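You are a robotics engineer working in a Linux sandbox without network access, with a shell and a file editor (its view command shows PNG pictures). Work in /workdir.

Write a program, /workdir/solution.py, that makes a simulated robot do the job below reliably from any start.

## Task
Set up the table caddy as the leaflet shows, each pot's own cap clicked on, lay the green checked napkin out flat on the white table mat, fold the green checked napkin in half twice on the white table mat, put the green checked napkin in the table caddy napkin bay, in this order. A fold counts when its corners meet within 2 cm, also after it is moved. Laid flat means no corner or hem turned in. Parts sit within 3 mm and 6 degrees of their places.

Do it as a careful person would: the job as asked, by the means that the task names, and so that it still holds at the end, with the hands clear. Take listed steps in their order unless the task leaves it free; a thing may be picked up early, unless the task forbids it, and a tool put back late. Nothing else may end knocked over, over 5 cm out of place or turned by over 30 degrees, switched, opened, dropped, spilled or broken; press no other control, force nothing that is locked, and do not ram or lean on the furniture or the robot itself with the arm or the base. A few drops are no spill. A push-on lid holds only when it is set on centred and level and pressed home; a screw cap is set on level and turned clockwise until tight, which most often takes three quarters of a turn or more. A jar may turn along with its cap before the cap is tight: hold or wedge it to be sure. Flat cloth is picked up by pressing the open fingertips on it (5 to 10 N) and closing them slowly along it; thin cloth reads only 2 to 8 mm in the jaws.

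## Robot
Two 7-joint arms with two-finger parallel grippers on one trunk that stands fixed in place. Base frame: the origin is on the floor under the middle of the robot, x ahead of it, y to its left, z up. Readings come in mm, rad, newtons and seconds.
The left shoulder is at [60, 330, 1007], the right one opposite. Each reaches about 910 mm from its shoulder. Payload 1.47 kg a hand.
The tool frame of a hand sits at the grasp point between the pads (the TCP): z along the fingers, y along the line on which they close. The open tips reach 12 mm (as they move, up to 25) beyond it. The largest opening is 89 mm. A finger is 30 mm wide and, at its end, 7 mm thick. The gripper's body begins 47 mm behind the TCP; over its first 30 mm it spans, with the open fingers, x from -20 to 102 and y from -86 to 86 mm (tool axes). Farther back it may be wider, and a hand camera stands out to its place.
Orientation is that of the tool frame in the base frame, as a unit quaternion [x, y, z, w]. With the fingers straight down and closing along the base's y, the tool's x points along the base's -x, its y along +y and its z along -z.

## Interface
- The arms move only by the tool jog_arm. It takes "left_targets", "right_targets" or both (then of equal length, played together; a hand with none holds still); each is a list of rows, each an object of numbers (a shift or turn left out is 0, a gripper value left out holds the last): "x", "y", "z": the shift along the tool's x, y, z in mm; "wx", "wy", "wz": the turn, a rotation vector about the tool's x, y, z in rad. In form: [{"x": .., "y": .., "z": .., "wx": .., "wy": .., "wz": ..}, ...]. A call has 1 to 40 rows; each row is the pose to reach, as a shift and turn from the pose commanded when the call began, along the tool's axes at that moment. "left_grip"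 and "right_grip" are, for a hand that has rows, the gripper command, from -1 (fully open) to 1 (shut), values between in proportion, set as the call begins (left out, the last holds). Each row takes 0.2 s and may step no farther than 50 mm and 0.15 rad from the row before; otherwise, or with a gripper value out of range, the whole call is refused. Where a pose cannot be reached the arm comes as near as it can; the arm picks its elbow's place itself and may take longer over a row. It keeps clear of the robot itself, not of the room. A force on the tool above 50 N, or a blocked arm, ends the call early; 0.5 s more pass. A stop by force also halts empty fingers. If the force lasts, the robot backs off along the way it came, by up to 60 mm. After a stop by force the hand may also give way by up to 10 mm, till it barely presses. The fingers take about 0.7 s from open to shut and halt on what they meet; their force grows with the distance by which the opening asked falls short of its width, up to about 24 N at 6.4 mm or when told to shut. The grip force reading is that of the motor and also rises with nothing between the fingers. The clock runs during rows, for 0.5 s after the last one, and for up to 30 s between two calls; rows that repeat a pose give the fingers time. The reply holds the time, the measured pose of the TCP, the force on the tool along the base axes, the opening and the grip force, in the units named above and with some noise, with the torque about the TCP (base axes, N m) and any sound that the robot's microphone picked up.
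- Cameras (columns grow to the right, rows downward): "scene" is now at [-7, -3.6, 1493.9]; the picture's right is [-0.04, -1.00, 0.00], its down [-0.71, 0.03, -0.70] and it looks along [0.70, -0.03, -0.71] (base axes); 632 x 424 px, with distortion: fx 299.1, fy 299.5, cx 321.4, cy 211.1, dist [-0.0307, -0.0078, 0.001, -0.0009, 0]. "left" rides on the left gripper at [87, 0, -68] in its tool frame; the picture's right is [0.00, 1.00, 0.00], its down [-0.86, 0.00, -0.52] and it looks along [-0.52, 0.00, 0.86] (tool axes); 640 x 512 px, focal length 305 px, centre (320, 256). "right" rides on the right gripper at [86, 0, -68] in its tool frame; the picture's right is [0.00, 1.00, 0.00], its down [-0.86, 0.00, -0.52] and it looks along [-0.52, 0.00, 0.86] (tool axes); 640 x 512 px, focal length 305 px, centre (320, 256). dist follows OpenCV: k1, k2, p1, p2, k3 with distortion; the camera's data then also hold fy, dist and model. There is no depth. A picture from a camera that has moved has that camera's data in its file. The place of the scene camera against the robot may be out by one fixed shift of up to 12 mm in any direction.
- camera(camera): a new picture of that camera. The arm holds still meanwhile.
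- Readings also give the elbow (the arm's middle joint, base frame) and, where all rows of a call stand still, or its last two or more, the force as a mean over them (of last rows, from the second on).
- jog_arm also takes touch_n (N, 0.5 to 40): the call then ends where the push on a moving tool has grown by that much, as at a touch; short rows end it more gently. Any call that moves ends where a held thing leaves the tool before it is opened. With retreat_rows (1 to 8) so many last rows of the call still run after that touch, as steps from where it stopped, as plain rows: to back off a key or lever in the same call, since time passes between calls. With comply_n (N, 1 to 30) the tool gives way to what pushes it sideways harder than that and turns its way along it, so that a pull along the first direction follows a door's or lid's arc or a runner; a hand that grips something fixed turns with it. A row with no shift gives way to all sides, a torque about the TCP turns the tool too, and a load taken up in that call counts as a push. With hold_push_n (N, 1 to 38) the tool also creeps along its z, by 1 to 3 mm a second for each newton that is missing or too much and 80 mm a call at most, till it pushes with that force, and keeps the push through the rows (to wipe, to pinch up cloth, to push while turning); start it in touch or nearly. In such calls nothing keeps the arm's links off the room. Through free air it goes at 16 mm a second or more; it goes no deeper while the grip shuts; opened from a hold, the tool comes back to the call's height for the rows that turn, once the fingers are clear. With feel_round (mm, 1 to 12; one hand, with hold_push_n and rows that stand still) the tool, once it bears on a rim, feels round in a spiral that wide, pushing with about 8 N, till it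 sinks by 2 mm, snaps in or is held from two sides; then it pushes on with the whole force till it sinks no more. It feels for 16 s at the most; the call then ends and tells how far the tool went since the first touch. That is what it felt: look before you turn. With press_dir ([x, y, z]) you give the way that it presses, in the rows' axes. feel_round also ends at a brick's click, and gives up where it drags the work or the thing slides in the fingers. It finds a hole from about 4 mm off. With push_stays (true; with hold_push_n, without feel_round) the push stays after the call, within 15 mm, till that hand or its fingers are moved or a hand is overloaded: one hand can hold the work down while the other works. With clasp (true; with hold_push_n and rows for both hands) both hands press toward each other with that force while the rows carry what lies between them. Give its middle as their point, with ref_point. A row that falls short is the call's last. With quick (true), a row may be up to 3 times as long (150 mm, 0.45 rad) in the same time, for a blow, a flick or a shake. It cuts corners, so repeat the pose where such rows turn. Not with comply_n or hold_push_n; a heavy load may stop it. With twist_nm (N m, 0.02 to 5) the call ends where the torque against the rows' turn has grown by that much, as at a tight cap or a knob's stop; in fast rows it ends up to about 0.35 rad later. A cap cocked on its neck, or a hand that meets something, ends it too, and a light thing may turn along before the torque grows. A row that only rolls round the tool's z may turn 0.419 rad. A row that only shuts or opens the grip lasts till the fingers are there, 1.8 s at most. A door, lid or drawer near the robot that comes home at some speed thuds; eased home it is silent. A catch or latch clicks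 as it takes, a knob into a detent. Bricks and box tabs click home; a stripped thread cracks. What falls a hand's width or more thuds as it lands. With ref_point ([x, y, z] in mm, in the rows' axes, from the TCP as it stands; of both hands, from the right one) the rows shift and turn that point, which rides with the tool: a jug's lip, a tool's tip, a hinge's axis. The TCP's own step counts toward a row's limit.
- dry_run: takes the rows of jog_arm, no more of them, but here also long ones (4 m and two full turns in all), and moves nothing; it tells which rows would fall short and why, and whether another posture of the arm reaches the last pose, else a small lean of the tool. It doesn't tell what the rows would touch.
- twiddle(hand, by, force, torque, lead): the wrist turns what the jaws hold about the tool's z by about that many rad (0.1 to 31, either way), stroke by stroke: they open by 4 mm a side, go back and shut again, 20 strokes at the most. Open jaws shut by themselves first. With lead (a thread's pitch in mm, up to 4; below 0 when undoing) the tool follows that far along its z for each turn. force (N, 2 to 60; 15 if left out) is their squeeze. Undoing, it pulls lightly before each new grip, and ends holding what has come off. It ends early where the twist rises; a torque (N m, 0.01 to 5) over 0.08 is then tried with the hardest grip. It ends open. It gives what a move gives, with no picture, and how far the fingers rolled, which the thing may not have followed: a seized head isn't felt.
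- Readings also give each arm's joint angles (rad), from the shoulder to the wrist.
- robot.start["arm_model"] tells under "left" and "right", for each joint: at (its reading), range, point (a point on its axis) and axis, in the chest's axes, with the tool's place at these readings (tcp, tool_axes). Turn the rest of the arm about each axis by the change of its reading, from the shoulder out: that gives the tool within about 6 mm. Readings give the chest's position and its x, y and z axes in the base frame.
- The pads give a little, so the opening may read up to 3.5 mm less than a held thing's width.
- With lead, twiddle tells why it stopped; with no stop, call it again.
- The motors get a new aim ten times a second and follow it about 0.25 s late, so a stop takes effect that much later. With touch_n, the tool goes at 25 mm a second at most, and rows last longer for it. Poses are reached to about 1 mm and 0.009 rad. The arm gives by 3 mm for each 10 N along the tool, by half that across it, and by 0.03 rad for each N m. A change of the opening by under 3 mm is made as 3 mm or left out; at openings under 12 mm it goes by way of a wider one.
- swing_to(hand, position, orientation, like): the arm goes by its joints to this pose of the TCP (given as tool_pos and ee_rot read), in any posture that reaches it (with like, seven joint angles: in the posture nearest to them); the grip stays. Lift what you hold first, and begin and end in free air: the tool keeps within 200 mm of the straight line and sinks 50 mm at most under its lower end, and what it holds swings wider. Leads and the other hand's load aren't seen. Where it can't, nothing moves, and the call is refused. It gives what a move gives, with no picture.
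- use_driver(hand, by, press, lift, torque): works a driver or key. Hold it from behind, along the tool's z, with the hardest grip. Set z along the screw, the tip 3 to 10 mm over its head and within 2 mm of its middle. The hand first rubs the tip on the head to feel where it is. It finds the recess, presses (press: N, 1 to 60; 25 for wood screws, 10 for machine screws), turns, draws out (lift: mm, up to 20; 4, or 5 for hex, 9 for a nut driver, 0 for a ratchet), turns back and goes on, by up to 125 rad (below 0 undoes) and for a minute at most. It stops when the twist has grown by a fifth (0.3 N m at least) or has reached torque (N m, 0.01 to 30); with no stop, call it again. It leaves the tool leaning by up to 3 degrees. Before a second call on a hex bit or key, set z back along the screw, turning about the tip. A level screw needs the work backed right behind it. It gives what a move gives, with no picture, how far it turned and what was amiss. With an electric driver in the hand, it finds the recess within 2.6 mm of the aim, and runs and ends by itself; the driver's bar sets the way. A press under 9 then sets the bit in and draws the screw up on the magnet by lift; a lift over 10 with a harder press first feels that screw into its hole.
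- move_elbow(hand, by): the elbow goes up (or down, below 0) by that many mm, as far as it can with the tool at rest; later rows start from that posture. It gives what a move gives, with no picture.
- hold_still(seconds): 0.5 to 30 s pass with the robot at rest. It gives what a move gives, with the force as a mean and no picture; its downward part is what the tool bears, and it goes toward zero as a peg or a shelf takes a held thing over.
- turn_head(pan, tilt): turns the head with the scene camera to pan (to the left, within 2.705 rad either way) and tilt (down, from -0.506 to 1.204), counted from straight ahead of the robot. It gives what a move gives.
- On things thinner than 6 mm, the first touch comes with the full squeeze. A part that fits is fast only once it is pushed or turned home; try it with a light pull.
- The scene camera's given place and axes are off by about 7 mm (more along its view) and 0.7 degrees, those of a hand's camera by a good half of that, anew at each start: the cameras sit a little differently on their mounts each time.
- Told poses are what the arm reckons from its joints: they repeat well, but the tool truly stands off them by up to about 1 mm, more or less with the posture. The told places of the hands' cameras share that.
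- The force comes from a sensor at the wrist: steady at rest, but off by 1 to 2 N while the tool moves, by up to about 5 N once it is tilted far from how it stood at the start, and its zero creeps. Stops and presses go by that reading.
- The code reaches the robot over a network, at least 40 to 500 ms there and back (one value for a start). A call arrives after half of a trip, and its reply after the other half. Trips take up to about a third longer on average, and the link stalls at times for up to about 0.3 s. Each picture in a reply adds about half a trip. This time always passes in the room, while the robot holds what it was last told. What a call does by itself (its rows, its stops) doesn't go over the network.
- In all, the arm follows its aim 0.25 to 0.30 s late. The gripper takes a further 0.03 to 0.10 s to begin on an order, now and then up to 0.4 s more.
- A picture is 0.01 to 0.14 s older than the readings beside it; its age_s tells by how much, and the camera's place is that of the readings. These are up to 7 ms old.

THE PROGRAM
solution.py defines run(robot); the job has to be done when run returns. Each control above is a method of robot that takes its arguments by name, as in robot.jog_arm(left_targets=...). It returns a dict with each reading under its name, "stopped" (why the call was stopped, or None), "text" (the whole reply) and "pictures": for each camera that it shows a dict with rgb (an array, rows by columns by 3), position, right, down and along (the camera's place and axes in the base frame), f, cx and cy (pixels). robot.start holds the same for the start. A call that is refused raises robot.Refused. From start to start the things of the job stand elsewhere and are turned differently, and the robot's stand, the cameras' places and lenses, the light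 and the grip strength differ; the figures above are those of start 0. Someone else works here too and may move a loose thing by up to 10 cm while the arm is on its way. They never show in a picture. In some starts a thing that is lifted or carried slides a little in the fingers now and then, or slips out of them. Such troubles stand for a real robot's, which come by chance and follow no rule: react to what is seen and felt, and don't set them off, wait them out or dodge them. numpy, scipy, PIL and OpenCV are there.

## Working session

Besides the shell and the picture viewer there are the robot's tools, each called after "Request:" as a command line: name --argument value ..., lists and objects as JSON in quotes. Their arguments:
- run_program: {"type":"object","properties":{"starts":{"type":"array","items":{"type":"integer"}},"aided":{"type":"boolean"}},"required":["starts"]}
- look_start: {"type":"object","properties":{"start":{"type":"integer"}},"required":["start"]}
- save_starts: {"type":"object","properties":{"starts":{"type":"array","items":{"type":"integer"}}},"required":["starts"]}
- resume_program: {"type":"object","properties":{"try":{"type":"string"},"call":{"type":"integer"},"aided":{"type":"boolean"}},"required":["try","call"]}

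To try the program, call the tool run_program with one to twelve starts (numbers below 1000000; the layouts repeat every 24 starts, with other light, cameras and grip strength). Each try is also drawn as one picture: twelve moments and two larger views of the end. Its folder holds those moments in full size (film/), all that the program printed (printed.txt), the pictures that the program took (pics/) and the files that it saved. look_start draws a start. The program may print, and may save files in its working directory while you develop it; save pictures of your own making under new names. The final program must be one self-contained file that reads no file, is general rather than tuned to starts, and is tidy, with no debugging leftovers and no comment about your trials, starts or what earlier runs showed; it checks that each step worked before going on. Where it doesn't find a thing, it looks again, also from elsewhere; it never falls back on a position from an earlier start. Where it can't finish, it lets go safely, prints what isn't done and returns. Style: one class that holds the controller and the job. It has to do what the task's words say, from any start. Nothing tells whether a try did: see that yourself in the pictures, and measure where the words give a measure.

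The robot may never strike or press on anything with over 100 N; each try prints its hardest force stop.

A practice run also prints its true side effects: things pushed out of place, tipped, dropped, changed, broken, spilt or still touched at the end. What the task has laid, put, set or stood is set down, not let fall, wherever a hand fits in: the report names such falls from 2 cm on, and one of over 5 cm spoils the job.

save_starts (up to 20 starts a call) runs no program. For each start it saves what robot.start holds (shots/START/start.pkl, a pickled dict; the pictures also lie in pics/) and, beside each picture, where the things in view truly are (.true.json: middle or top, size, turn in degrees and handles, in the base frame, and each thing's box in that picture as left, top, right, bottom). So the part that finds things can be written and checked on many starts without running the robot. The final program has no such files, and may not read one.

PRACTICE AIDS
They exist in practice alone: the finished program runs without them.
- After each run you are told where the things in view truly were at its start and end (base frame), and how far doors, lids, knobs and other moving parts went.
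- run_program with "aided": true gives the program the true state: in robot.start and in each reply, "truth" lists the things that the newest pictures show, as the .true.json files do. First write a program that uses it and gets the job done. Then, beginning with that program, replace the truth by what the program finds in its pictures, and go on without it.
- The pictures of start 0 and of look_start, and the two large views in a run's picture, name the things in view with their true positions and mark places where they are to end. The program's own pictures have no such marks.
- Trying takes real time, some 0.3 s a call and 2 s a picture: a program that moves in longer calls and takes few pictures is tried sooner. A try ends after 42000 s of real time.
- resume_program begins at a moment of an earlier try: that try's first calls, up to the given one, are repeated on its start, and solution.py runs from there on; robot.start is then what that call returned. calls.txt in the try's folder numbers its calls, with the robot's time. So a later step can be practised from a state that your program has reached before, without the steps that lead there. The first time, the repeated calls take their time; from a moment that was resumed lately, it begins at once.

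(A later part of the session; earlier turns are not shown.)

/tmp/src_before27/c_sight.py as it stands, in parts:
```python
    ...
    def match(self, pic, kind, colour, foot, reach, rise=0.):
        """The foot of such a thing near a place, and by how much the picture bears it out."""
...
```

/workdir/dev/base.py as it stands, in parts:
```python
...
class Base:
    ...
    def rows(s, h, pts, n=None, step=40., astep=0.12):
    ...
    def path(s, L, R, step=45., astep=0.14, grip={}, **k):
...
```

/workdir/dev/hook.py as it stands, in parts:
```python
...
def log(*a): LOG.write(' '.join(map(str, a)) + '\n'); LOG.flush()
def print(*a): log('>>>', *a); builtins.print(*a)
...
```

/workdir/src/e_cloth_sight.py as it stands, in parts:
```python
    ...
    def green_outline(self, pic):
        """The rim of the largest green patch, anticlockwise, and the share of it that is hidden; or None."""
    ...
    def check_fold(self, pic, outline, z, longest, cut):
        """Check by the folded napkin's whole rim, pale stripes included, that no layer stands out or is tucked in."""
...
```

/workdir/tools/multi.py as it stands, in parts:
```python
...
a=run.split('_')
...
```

```bash
cd /workdir && grep -n "def fold_again" -A18 old/src26/g_napkin.py; cat dev/c4.py | head -40; python3 tools/multi.py 26_0_1_2_4_5_7_9_10 8 1.25 630,860,-70,170 'fold2^'; cp view/a.png view/b.png; python3 tools/multi.py 26_0_1_2_4_5_7_9_10 8 1.25 440,670,-70,170 'edge2^'; python3 -c "
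import cv2,numpy as np
cv2.imwrite('view/a.png',np.vstack([cv2.imread('view/b.png'),cv2.imread('view/a.png')]))"
```

```text
108:    def fold_again(self, corners):
109-        """Carry the strip's near corners, which hang over the table's edge, onto the far ones."""
110-        near, far = corners
111-        self.scoop({h: (near[i][1] - 17 * SIDE[h], SPLAY[h]) for i, h in enumerate(HANDS)})
112-        ends = {h: np.array([far[i][0] - TAB_FALL, self.at(h)[1] + far[1][1] - near[1][1]]) for i, h in enumerate(HANDS)}
113-        tilt = next((t for t in range(10, SCOOP_TILT) if all(
114-            self.posture(h, self.slanted(h, x + 12, y, RELEASE_Z, t, SPLAY[h]))[0] < 622 for h, (x, y) in ends.items())), SCOOP_TILT)
115-        paths = {}
116-        for hand, end in ends.items():
117-            start = self.at(hand)
118-            paths[hand] = [self.slanted(hand, *(start[:2] + (end - start[:2]) * share), RELEASE_Z + height,
119-                                        SCOOP_TILT + (tilt - SCOOP_TILT) * min(share / 0.6, 1), SPLAY[hand])
120-                           for share, height in ((0.12, 40), (0.36, 110), (0.54, 112), (0.88, 36), (1, 0))]
121-        self.move(paths, step=22, span=None)
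122-        self.check_cloth(HANDS)
123-        self.move({h: [moved(path[-1], shift) for shift in RELEASE] for h, path in paths.items()}, RELEASE_OPENING, 20, None, wait=2)
124-        self.park()
125-
126-    def turn_strip(self, corners, y):
# napkin alone: fold-2 offset, packet turned and taken by its hems
def shot(job, name):
    r = job.robot.camera(camera='scene'); job.n += 1
    pickle.dump({'pic': r['pictures']['scene'], 'truth': r.get('truth')}, open(f'p{job.n:02d}_{name}.pkl', 'wb'))
    t = [t for t in r.get('truth') or [] if 'own_corners' in t]
    if t: log('   napkin', name, t[0]['own_corners'], t[0]['lies_open'], t[0]['top_z'])
def main(job):
    k = which(job.robot) % 12; G = globals()
    hems = k % 3 == 2; G['OVERHANG2'] = 27. if hems else (23., 26.)[k % 3]; G['TURN_OPENING'] = (44, 24)[k // 6]; G['HOLD'] = 70
    log('   VAR', k, hems, OVERHANG2, TURN_OPENING)
    job.swing(LEFT, pose((680, 390), 900, 0)); job.swing(RIGHT, job.view_from((660, -340, 1060), -70))
    job.survey()
    job.find_mat(); log('   MAT', job.mat, job.edge, job.lane())
    def see(tag, *a):
        job.tag = tag; r = job.see_corners(*a); log('   CORNERS', r[0].round().tolist(), r[1].round().tolist()); return r[0]
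    cc = job.check_cloth
    def check(hands):
        who = chain()[:2]
        if who[0] in ('scoop', 'fold_again', 'put_in_bay'): shot(job, 'S' + who[0])
        cc(hands)
    job.check_cloth = check
    job.draw_out(0)
    for _ in range(3):
        try:
            job.tag = 'kite'; job.open_out(); job.tag = 'mid'; job.take_second_corner(); break
        except RuntimeError as e:
            log('   TROUBLE', e)
            x, y = job.mat - (75, 0)
            job.move({RIGHT: [pose((600, -330), 1000, 0)]}, 60)
            job.move({LEFT: [pose((x, y + 150), 1120, 65), pose((x, y - 150), 1180, 65), pose((x, y - 120), 1140, 65), pose((x, y + 20), 1080, 65), pose((x, y + 295), 770, 60)]})
    job.lay_toward_robot(); job.tag = 'laid'; job.pull_onto_mat()
    job.fold_once(see('flat', job.mat[0]))
    y = job.lane() - 35
    job.turn_strip(see('fold1', job.mat[0] - 70), y)
    job.hang_over_edge(see('turned', job.edge + 190, y), y)
    job.fold_again(see('edge2', job.edge + 150, y))
    (job.turn_packet if hems else job.slide_packet)(see('fold2', job.edge + 200, y), y)
    job.put_in_bay(see('edge', job.edge + 80, y))
    job.tag = 'end'; job.look_down(job.caddy[0] + (100, 0))
```

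View /workdir/view/a.png

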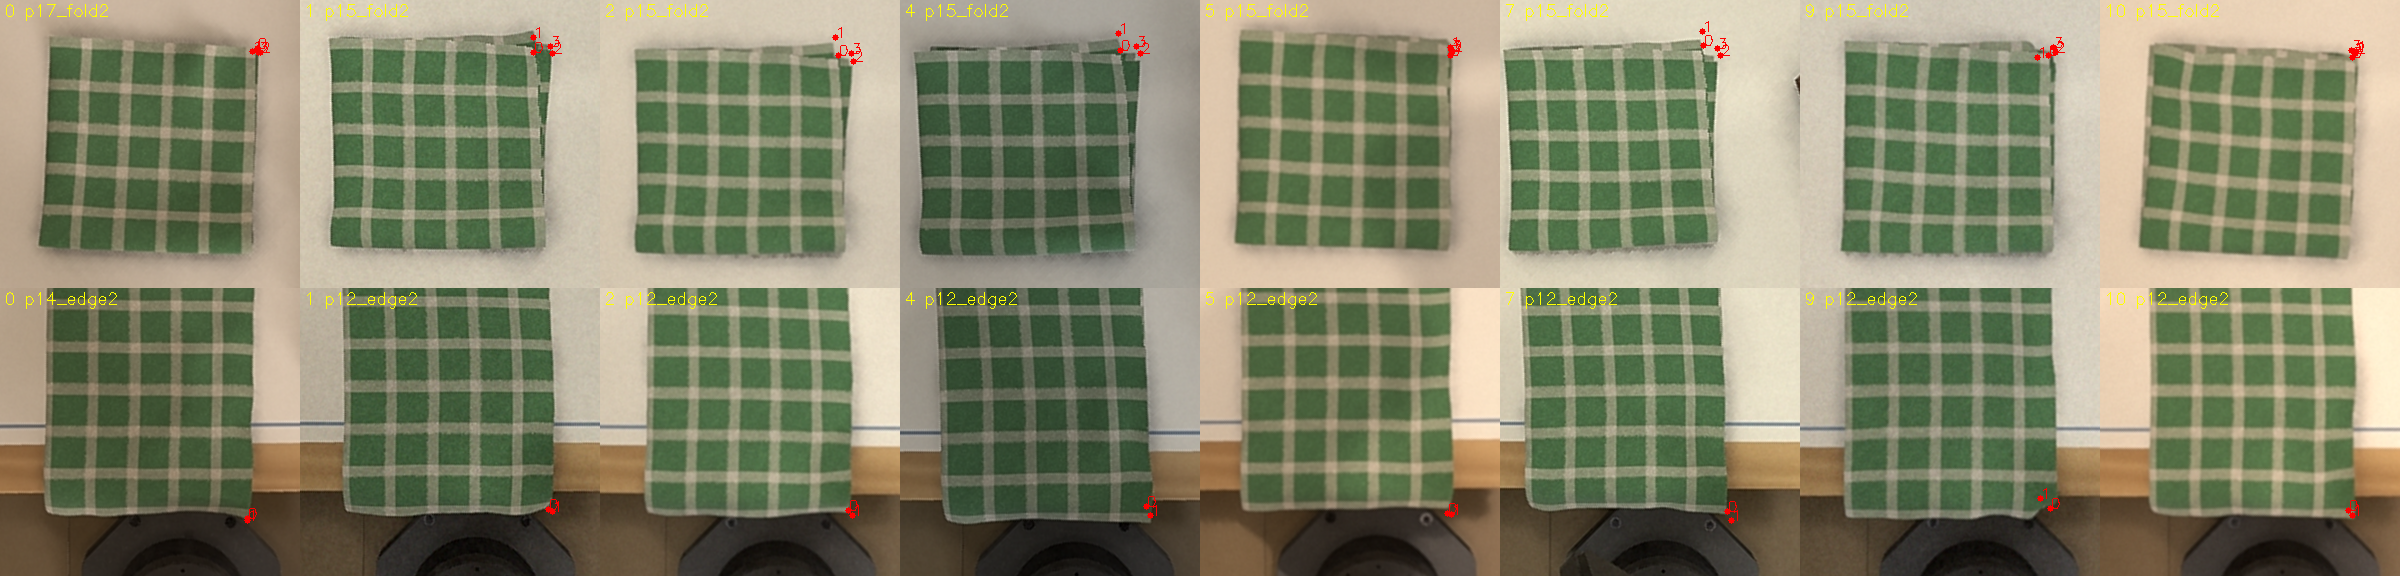

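```bash
cd /workdir && python3 - <<'E'
import glob,re,ast,numpy as np
for r in (25,26,28):
  for d in sorted(glob.glob(f'/workdir/runs/0{r}_*'),key=lambda d:int(re.findall(r'\d+',d)[-1])):
    var=''; E=None; hands=[]
    for l in open(d+'/log.txt'):
        if 'VAR' in l: var=l.split()[2] if r==25 else '28' if r==26 else '32'
        m=re.match(r'\s+napkin (\S+) (\[\[.*\]\]) (\S+) (\S+)',l)
        if m and m[1]=='edge2': E=np.array(ast.literal_eval(m[2])).astype(int); hands=[]; C=None
        if E is not None and 'CORNERS' in l and C is None: C=re.search(r'\[\[\[.*?\]\]\]',l)[0].replace('.0','').replace(' ','')
        if E is not None and ('shift<scoop' in l or 'move<fold_again' in l): hands.append(re.findall(r'[lr]\[(-?\d+,-?\d+),\S+ w=(\S+)',l))
        if m and m[1]=='fold2' and E is not None:
            K=np.array(ast.literal_eval(m[2])).astype(int); o=np.argsort(E[:,0]); near,far=o[:2],o[2:]
            if var in('28','32'): print(r,d.split('start')[-1],var,C,'near',E[near,:2].tolist(),'H',hands[0][1][0],'>',hands[1][1][0],'| farmove',(K[far,:2]-E[far,:2]).mean(0).round().astype(int).tolist(),'top-far0',(K[near,:2]-E[far,:2].mean(0)).round().astype(int).tolist())
            E=None
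E
```

```text
25 12 28 [[[497,136],[498,-32]],[[823,125],[821,-38]]] near [[489, -36], [491, -31]] H 519,-15 > 793,-20 | farmove [0, 0] top-far0 [[2, -1], [0, 0]]
25 15 28 [[[493,135],[496,-33]],[[816,138],[822,-26]]] near [[486, -36], [492, -29]] H 519,-16 > 794,-8 | farmove [-3, -2] top-far0 [[-4, 0], [-6, 2]]
25 18 28 [[[491,136],[496,-31]],[[816,135],[818,-25]]] near [[486, -37], [490, -33]] H 517,-14 > 790,-8 | farmove [-4, -2] top-far0 [[-2, -1], [-6, -1]]
25 21 28 [[[497,138],[495,-29]],[[817,138],[817,-32]]] near [[490, -33], [491, -31]] H 518,-13 > 790,-15 | farmove [1, 0] top-far0 [[4, 3], [-5, -1]]
26 0 28 [[[495,129],[498,-31]],[[822,125],[818,-37]]] near [[484, -28], [486, -28]] H 519,-13 > 789,-19 | farmove [0, -1] top-far0 [[0, 4], [2, 0]]
26 1 28 [[[482,131],[485,-40]],[[818,131],[819,-31]]] near [[491, -32], [493, -29]] H 518,-23 > 791,-15 | farmove [-2, -1] top-far0 [[8, 13], [-4, 13]]
26 2 28 [[[493,137],[496,-38]],[[816,130],[818,-31]]] near [[488, -32], [492, -29]] H 517,-21 > 789,-14 | farmove [-2, -1] top-far0 [[14, 13], [0, 10]]
26 3 28 [[[492,135],[493,-29]],[[811,141],[816,-21]]] near [[485, -32], [489, -30]] H 518,-12 > 787,-5 | farmove [0, 0] top-far0 [[2, 0], [-6, -1]]
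26 4 28 [[[493,142],[496,-37]],[[817,144],[823,-19]]] near [[488, -30], [495, -27]] H 517,-20 > 794,-2 | farmove [-4, -2] top-far0 [[9, 14], [-4, 12]]
26 5 28 [[[497,128],[497,-31]],[[820,130],[819,-32]]] near [[489, -31], [490, -28]] H 520,-14 > 790,-16 | farmove [-1, 0] top-far0 [[2, 2], [-4, 2]]
26 6 28 [[[494,133],[497,-27]],[[819,133],[819,-30]]] near [[484, -25], [491, -25]] H 519,-10 > 790,-13 | farmove [1, 0] top-far0 [[12, 5], [0, 1]]
26 7 28 [[[493,155],[494,-20]],[[815,158],[821,-5]]] near [[484, -15], [491, -12]] H 519,-3 > 792,12 | farmove [-2, -1] top-far0 [[15, 12], [4, 11]]
26 8 28 [[[495,132],[495,-28]],[[819,128],[820,-32]]] near [[487, -29], [490, -28]] H 518,-13 > 791,-17 | farmove [3, 1] top-far0 [[12, 2], [2, 4]]
26 9 28 [[[486,136],[495,-34]],[[820,136],[820,-33]]] near [[494, -30], [502, -22]] H 519,-17 > 791,-16 | farmove [1, -1] top-far0 [[-3, 4], [-5, 12]]
26 10 28 [[[496,126],[498,-30]],[[820,129],[821,-33]]] near [[488, -32], [492, -29]] H 520,-13 > 792,-17 | farmove [-2, -2] top-far0 [[-2, -5], [-6, -2]]
26 11 28 [[[492,135],[493,-30]],[[809,131],[813,-27]]] near [[486, -32], [489, -30]] H 517,-13 > 783,-9 | farmove [0, -1] top-far0 [[-6, 0], [-10, 0]]
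28 12 32 [[[493,138],[496,-33]],[[819,140],[820,-32]]] near [[484, -35], [489, -30]] H 518,-16 > 788,-15 | farmove [-2, -1] top-far0 [[-1, 2], [-5, 4]]
28 12 32 [[[488,137],[486,-34]],[[823,119],[815,-49]]] near [[485, -31], [485, -33]] H 519,-17 > 784,-33 | farmove [4, 0] top-far0 [[1, 6], [6, 10]]
28 13 32 [[[501,130],[497,-30]],[[825,125],[821,-36]]] near [[484, -31], [491, -28]] H 520,-13 > 790,-20 | farmove [1, 0] top-far0 [[6, -2], [-2, -2]]
28 14 32 [[[491,129],[495,-31]],[[818,130],[818,-31]]] near [[485, -32], [489, -31]] H 517,-13 > 787,-14 | farmove [0, 0] top-far0 [[-8, 2], [-7, -2]]
28 15 32 [[[493,131],[495,-31]],[[815,143],[823,-19]]] near [[488, -29], [493, -29]] H 518,-14 > 791,-2 | farmove [2, 0] top-far0 [[3, 10], [-5, 2]]
28 17 32 [[[496,145],[499,-16]],[[820,147],[821,-14]]] near [[487, -17], [491, -11]] H 522,1 > 788,2 | farmove [-2, -2] top-far0 [[-8, 2], [-8, 4]]
28 18 32 [[[488,133],[480,-22]],[[816,144],[822,-21]]] near [[477, -21], [490, -12]] H 517,-5 > 789,-5 | farmove [4, -10] top-far0 [[16, -16], [4, 3]]
28 19 32 [[[496,133],[497,-28]],[[819,135],[820,-25]]] near [[485, -29], [491, -23]] H 518,-11 > 788,-9 | farmove [0, -1] top-far0 [[4, 2], [-6, 4]]
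28 20 32 [[[495,132],[499,-28]],[[820,129],[817,-31]]] near [[486, -29], [491, -27]] H 518,-11 > 785,-15 | farmove [4, 2] top-far0 [[5, 4], [-6, 1]]
28 21 32 [[[497,133],[495,-27]],[[819,127],[816,-34]]] near [[486, -30], [489, -26]] H 517,-10 > 785,-19 | farmove [-2, -1] top-far0 [[-12, -2], [-14, 0]]
28 22 32 [[[494,125],[495,-36]],[[821,120],[816,-39]]] near [[487, -35], [490, -31]] H 517,-18 > 785,-20 | farmove [-2, -1] top-far0 [[-2, 4], [-8, 2]]
```

```bash
cd /workdir && cat tools/offline.py dev/which.py; cat tools/mock.py | head -70; cat tools/shapes.py
```

```text
"""job = offline.job(); pic = offline.pic(job, pkl)"""
import sys, os, glob, pickle, numpy as np, types
from scipy.spatial.transform import Rotation
np.set_printoptions(precision=1, suppress=True, linewidth=200, legacy='1.25')
G = {}; exec(''.join(open(f).read() for f in sorted(glob.glob('/workdir/src/*.py'))), G)
def job():
    j = G['CaddyJob'](types.SimpleNamespace(start={})); j.edge = 505.; j.mat = np.array([735, 79.]); j.caddy = (np.array([600., -230]), 0.); return j
def pic(j, f):
    D = pickle.load(open(f, 'rb')); j.state = dict(D['read']); j.mount = np.array(D.get('mount', np.zeros(6)))
    j.call = lambda *a, **k: {'pictures': {'right': D['pic']}}
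    for b in D.get('truth') or []:
        if b['name'] == 'table caddy napkin bay': j.caddy = (np.array(b['top'][:2]) - 134 * G['toward'](b['yaw'] + 90), b['yaw'] + 90)
    t = [t for t in D.get('truth') or [] if 'own_corners' in t]
    return j.look(), (t[0] if t else None)
HEADS = {0: [-0.038, 0.794], 1: [-0.119, 0.7], 2: [0.047, 0.632], 3: [0.134, 0.689], 4: [-0.042, 0.796], 5: [-0.075, 0.789], 6: [0.012, 0.801], 7: [-0.023, 0.796], 8: [-0.01, 0.707], 9: [-0.152, 0.684], 10: [0.052, 0.646], 11: [0.002, 0.791], 12: [0.077, 0.686], 13: [0.012, 0.785], 14: [-0.033, 0.791], 15: [0.098, 0.771], 16: [-0.148, 0.74], 17: [-0.065, 0.805], 18: [-0.063, 0.796], 19: [0.002, 0.803], 20: [-0.068, 0.798], 21: [-0.002, 0.791], 22: [0.009, 0.789], 23: [-0.106, 0.819]}
def which(robot):
    h = robot.start['head pan, tilt']
    return min(HEADS, key=lambda i: abs(HEADS[i][0] - h[0]) + abs(HEADS[i][1] - h[1]))
"""Kinematic stand-in: checks row limits and replays saved pictures. usage: mock.py START pkl..."""
import sys, os, pickle, numpy as np, runpy, tempfile
from scipy.spatial.transform import Rotation as Rot
sys.path.insert(0,'/workdir/tools'); import ik
class Refused(Exception): pass
class Mock:
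    Refused = Refused
    def __init__(s, start, pics):
        s.start = pickle.load(open(f'/workdir/shots/{start}/start.pkl', 'rb')); s.pics = pics; s.n = 0
        s.start['truth'] = __import__('json').load(open(f'/workdir/shots/{start}/pics/000_scene.true.json'))['things']
        s.st = {k: v for k, v in s.start.items() if k not in ('pictures', 'truth', 'arm_model')}; s.st['text'] = 'taken'; s.st['stopped'] = None
    def follow(s, h, p, R, q=None, it=4):
        q, err, el = ik.solve(h, s.st[h + '_joint angles'] if q is None else q, np.array(p), R, it=it)
        s.st[h + '_joint angles'] = q.round(3).tolist(); s.st[h + '_elbow'] = el.round().tolist()
        if err > 3 or (h == 'left' and el[1] > 375): s.warn.append((s.n + 1, h[0], int(err), int(el[1])))
    warn = []
    def out(s): s.n += 1; return dict(s.st)
    def jog_arm(s, **k):
        for h in ('left', 'right'):
            rows = k.get(h + '_targets')
            if not rows: continue
            assert 1 <= len(rows) <= 40
            p0 = np.array(s.st[h + '_tool_pos']); R0 = Rot.from_quat(s.st[h + '_ee_rot']); p, R = np.zeros(3), Rot.identity()
            for r in rows:
                q = np.array([r.get(a, 0) for a in 'xyz']); Q = Rot.from_rotvec([r.get(a, 0) for a in ('wx', 'wy', 'wz')])
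                if np.linalg.norm(q - p) > 50 or (R.inv() * Q).magnitude() > 0.15: raise Refused(f'row too long {np.linalg.norm(q-p)} {(R.inv()*Q).magnitude()}')
                p, R = q, Q
                if not k.get('touch_n'): s.follow(h, p0 + R0.apply(p), R0 * R)
            if k.get('touch_n'): p = p * 0.3
            s.st[h + '_tool_pos'] = (p0 + R0.apply(p)).tolist(); s.st[h + '_ee_rot'] = (R0 * R).as_quat().tolist()
            if h + '_grip' in k: assert -1 <= k[h + '_grip'] <= 1; s.st[h + '_grip_width'] = max(2., (1 - k[h + '_grip']) * 44.5)
        s.st['time'] = round(s.st['time'] + 0.5 + 0.2 * len(rows or k.get('left_targets')), 1)
        return s.out()
    def swing_to(s, hand, position, orientation, like=None):
        s.follow(hand, position, Rot.from_quat(orientation), like, 40)
        s.st[hand + '_tool_pos'] = list(position); s.st[hand + '_ee_rot'] = list(orientation); s.st['time'] += 2; return s.out()
    def camera(s, camera):
        D = pickle.load(open(s.pics.pop(0) if len(s.pics) > 1 else s.pics[0], 'rb'))
        return {'text': 'taken', 'stopped': None, 'pictures': {camera: D['pic']}, 'truth': D.get('truth')}
    def hold_still(s, seconds): return s.out()
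    def turn_head(s, pan, tilt): return s.out()
    def move_elbow(s, hand, by): return s.out()
if __name__ == '__main__':
    pics = [os.path.abspath(p) for p in sys.argv[2:]]; os.chdir(tempfile.mkdtemp())
    m = Mock(int(sys.argv[1]), pics); runpy.run_path('/workdir/solution.py')['run'](m); print('ok', m.n, 'calls', m.st['time'], 's', os.getcwd(), 'warn', list({w[:2]: w for w in m.warn}.values()))
import sys,glob,re,numpy as np,cv2
sys.path.insert(0,'/workdir/tools'); import offline as O
tag=sys.argv[1]; rows=[]
for run in sys.argv[2:]:
  for f in sorted(glob.glob(f'/workdir/runs/{int(run):03d}_*/p*_{tag}.pkl'),key=lambda f:int(re.findall(r'start(\d+)',f)[0])):
    j=O.job(); pic,t=O.pic(j,f)
    if t is None: continue
    K=np.array(t['own_corners'])[:,:2]; D=np.linalg.norm(K[:,None]-K[None],axis=2)
    try: o,hid=j.green_outline(pic); C,cut=j.corners(pic,o)
    except Exception as e: print(f[14:26],'ERR',repr(e)[:50]); continue
    w=np.linalg.norm(C[:,0]-C[:,1],axis=1); l=np.linalg.norm(C[1]-C[0],axis=1)
    box=sorted(cv2.minAreaRect(o.astype(np.float32))[1]); fill=cv2.contourArea(o.astype(np.float32))/box[0]/box[1]
    if tag=='flat': key=-min(D[i,(i+1)%4] for i in range(4)); tr=f"side {-key:.0f} open {t['lies_open']}"
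    elif tag in('fold1','turned'): key=min(max(D[0,1],D[2,3]),max(D[0,3],D[1,2])); tr=f'pairs {key:.0f}'
    elif tag=='edge2':
        n=K[K[:,0]<650].mean(0); fa=K[K[:,0]>650].mean(0); key=(C[1,1,1]-C[0,1,1])-(fa[1]-n[1]); tr=f'dy err {key:.0f} left {(C[1,0,1]-C[0,0,1])-(fa[1]-n[1]):.0f} farx err {C[1,1,0]-fa[0]:.0f}'
    else: key=D.max(); tr=f'all {key:.0f}'
    rows.append((key,f"{f[15:26].replace('_start','/').strip('/p'):6s} {tr} | w {w.round().astype(int)} l {l.round().astype(int)} cut {cut.ravel().round().astype(int)} box {np.round(box).astype(int)} fill {fill:.2f}"))
for k,r in sorted(rows): print(r)
```

```bash
cd /workdir && python3 tools/shapes.py edge2 25 26 28 | cut -c1-48 | column -c 200; python3 tools/shapes.py flat 28 | cut -c1-110
```

```text
28/12  side 328 open 1.0 | w [336 334] l [335 334] cut [1 4 3 3] box [326 331] fill 0.95
28/22  side 327 open 1.0 | w [332 328] l [332 332] cut [2 1 3 3] box [323 330] fill 0.96
28/19  side 327 open 0.99 | w [331 328] l [325 325] cut [1 2 4 3] box [326 326] fill 0.95
28/21  side 326 open 0.98 | w [333 331] l [337 338] cut [2 4 2 5] box [328 331] fill 0.94
28/13  side 326 open 0.98 | w [331 327] l [334 334] cut [1 4 3 5] box [324 330] fill 0.95
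28/20  side 325 open 0.98 | w [330 329] l [335 335] cut [1 2 4 6] box [324 329] fill 0.94
28/12  side 325 open 0.98 | w [336 330] l [339 336] cut [2 4 5 4] box [328 329] fill 0.95
28/14  side 325 open 0.98 | w [335 323] l [337 333] cut [2 3 1 2] box [325 330] fill 0.96
28/17  side 325 open 0.99 | w [332 326] l [335 335] cut [2 3 6 2] box [324 331] fill 0.95
28/20  side 324 open 0.97 | w [327 337] l [337 335] cut [ 4  3  2 12] box [326 328] fill 0.93
28/14  side 324 open 0.98 | w [335 328] l [330 339] cut [3 3 3 5] box [326 331] fill 0.95
28/15  side 322 open 0.98 | w [331 328] l [335 337] cut [2 4 5 5] box [326 329] fill 0.95
28/21  side 321 open 0.97 | w [332 331] l [332 334] cut [3 5 4 6] box [327 333] fill 0.93
28/18  side 315 open 0.98 | w [333 326] l [333 337] cut [1 4 4 3] box [325 335] fill 0.95
28/20  side 309 open 0.98 | w [336 339] l [357 342] cut [12  3  3 17] box [322 326] fill 0.96
28/18  side 309 open 0.97 | w [333 325] l [338 335] cut [2 4 7 4] box [328 335] fill 0.93
28/20  side 308 open 0.98 | w [332 335] l [347 333] cut [10  3  4 14] box [323 327] fill 0.95
28/20  side 304 open 0.97 | w [331 324] l [329 333] cut [ 3  3  3 13] box [322 328] fill 0.94
28/17  side 303 open 0.92 | w [336 321] l [312 339] cut [4 5 8 3] box [323 329] fill 0.89
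28/21  side 301 open 0.95 | w [333 323] l [329 336] cut [ 4  5 11  7] box [328 329] fill 0.94
28/18  side 301 open 0.97 | w [335 324] l [340 337] cut [ 1  3  2 15] box [328 329] fill 0.96
28/17  side 299 open 0.99 | w [330 327] l [331 335] cut [ 2  0 11  8] box [325 328] fill 0.96
28/17  side 298 open 0.98 | w [328 329] l [325 338] cut [1 2 9 9] box [324 330] fill 0.95
28/17  side 298 open 0.98 | w [323 326] l [325 337] cut [ 1  1 10  9] box [326 329] fill 0.94
28/13  side 297 open 0.97 | w [333 318] l [337 333] cut [9 4 2 9] box [324 327] fill 0.95
28/19  side 294 open 0.99 | w [330 313] l [317 335] cut [ 3  2 13  6] box [326 327] fill 0.96
28/19  side 291 open 0.97 | w [326 300] l [334 344] cut [2 1 7 6] box [322 332] fill 0.95
28/16  side 289 open 0.97 | w [331 297] l [331 318] cut [3 5 4 8] box [322 332] fill 0.93
28/16  side 288 open 0.97 | w [338 312] l [328 310] cut [1 6 4 7] box [324 330] fill 0.93
28/16  side 286 open 0.96 | w [327 337] l [316 334] cut [15  1  4  5] box [322 326] fill 0.95
28/16  side 285 open 0.96 | w [330 293] l [329 320] cut [4 3 5 4] box [326 328] fill 0.93
28/23  side 198 open 0.83 | w [304 270] l [319 330] cut [19  4  2 11] box [299 331] fill 0.89bash: column: command not found
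```

```bash
cd /workdir && python3 tools/shapes.py edge2 25 26 28 | cut -d'|' -f1 | sed 's/dy err //; s/left /l/; s/farx err /x/' | tr -s ' ' | tr '\n' ';'
```

```text
28/18 -5 l4 x12 ;26/7 -4 l3 x1 ;26/3 -3 l3 x-3 ;26/10 -3 l2 x0 ;25/22 -3 l-0 x-2 ;25/23 -2 l3 x-2 ;26/2 -2 l2 x2 ;28/13 -2 l-1 x2 ;26/11 -2 l-0 x-6 ;28/14 -1 l-0 x0 ;25/18 -1 l1 x1 ;25/21 -1 l1 x-3 ;25/12 -1 l2 x3 ;26/4 -1 l1 x-1 ;25/17 -1 l0 x3 ;28/15 -1 l0 x1 ;25/15 -1 l4 x0 ;26/1 -1 l-0 x-2 ;26/6 -0 l3 x0 ;26/8 0 l-0 x1 ;28/12 0 l1 x3 ;26/5 1 l4 x-1 ;28/21 1 l3 x-3 ;28/20 1 l1 x-2 ;25/19 1 l1 x-1 ;28/19 1 l0 x-1 ;28/17 2 l2 x0 ;26/0 2 l4 x-1 ;25/14 2 l0 x1 ;28/22 3 l2 x-3 ;28/12 4 l2 x1 ;25/16 5 l7 x-2 ;25/13 5 l9 x-0 ;26/9 7 l7 x1 ;25/20 10 l10 x-2 ;
```

```bash
cd /workdir && cat > tools/folds.py <<'E'
import sys,glob,re,numpy as np,cv2
sys.path.insert(0,'/workdir/tools'); import offline as O
tag=sys.argv[1]; rows=[]; last={}
mr=cv2.minAreaRect
def spy(r): last['rim']=r; return mr(r)
for run in sys.argv[2:]:
  for f in sorted(glob.glob(f'/workdir/runs/{int(run):03d}_*/p*_{tag}.pkl')):
    j=O.job(); pic,t=O.pic(j,f)
    if t is None: continue
    K=np.array(t['own_corners']); D=np.linalg.norm(K[:,None]-K[None],axis=2)
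    key=min(max(D[0,1],D[2,3]),max(D[0,3],D[1,2])) if tag=='fold1' else D.max()
    if key>60: continue
    o,hid=j.green_outline(pic); cv2.minAreaRect=spy
    try: j.check_fold(pic,o,752 if tag=='end' else 745,999,99)
    except RuntimeError: pass
    cv2.minAreaRect=mr; rim=last['rim']; box=mr(rim); P=cv2.boxPoints(box); cuts=np.linalg.norm(P[:,None]-rim,axis=2).min(1)
    rows.append((key,f"{key:.0f}:{min(box[1]):.0f}x{max(box[1]):.0f}c{cuts.max():.0f}"))
print(' '.join(r for k,r in sorted(rows)))
E
python3 tools/folds.py fold2 24 25 26 28; echo; python3 tools/folds.py end 24 25 26 28; echo; python3 tools/folds.py fold1 24 25 26 28
```

```text
4:170x171c14 5:165x169c8 6:168x169c9 6:169x170c6 7:167x171c9 7:166x169c12 7:168x173c9 7:166x169c6 8:169x170c7 8:168x169c7 9:167x171c8 9:165x168c8 9:168x172c6 10:168x170c6 10:166x168c7 10:170x170c8 11:171x172c6 11:168x168c6 12:167x170c8 12:164x168c6 12:167x170c6 12:168x170c9 13:170x171c6 13:169x173c8 14:170x173c7 15:168x172c10 16:170x172c15 16:168x170c9 16:169x172c6 17:168x170c8 17:171x173c8 19:168x170c6 21:170x174c11 21:172x172c12 23:169x174c16 23:164x176c9 23:169x178c12 24:172x174c14 24:168x172c6 24:168x170c7 24:170x174c13 26:170x170c10 27:169x174c14 28:166x174c13 30:169x177c17

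4:170x175c8 5:170x173c7 6:169x174c7 7:169x170c5 7:170x171c6 7:172x174c8 10:171x172c8 10:172x173c6 11:171x175c8 11:172x178c10 12:172x177c10 13:164x168c7 13:172x177c11 13:171x171c7 15:174x174c9 15:171x184c14 17:172x177c12 18:174x176c10 18:172x175c10 23:176x180c14 30:168x173c16 33:170x181c6 35:159x187c22 36:171x183c24 37:167x170c15 37:167x171c14 47:166x184c12 47:185x190c27 58:182x204c36

3:167x331c8 3:169x330c7 4:170x332c8 4:168x330c7 4:168x330c8 4:174x334c10 4:168x332c7 4:169x333c6 4:173x333c12 5:166x332c6 5:169x332c10 5:167x334c12 6:168x333c7 6:167x333c8 6:168x330c7 6:168x330c10 6:169x335c7 6:172x332c10 7:176x334c15 7:190x342c25 7:166x330c6 7:174x335c13 7:168x332c7 7:171x337c9 7:168x332c7 8:168x332c7 8:169x334c9 8:171x332c9 8:175x333c11 8:169x338c11 8:169x335c9 8:171x334c8 9:167x333c7 9:172x332c9 9:168x330c7 9:168x334c10 9:168x336c8 9:168x333c6 10:166x334c11 11:168x332c6 13:178x343c14 14:170x332c14 17:170x333c16 17:166x332c12 20:170x332c17 27:180x342c23 30:175x360c27 36:162x340c12
```

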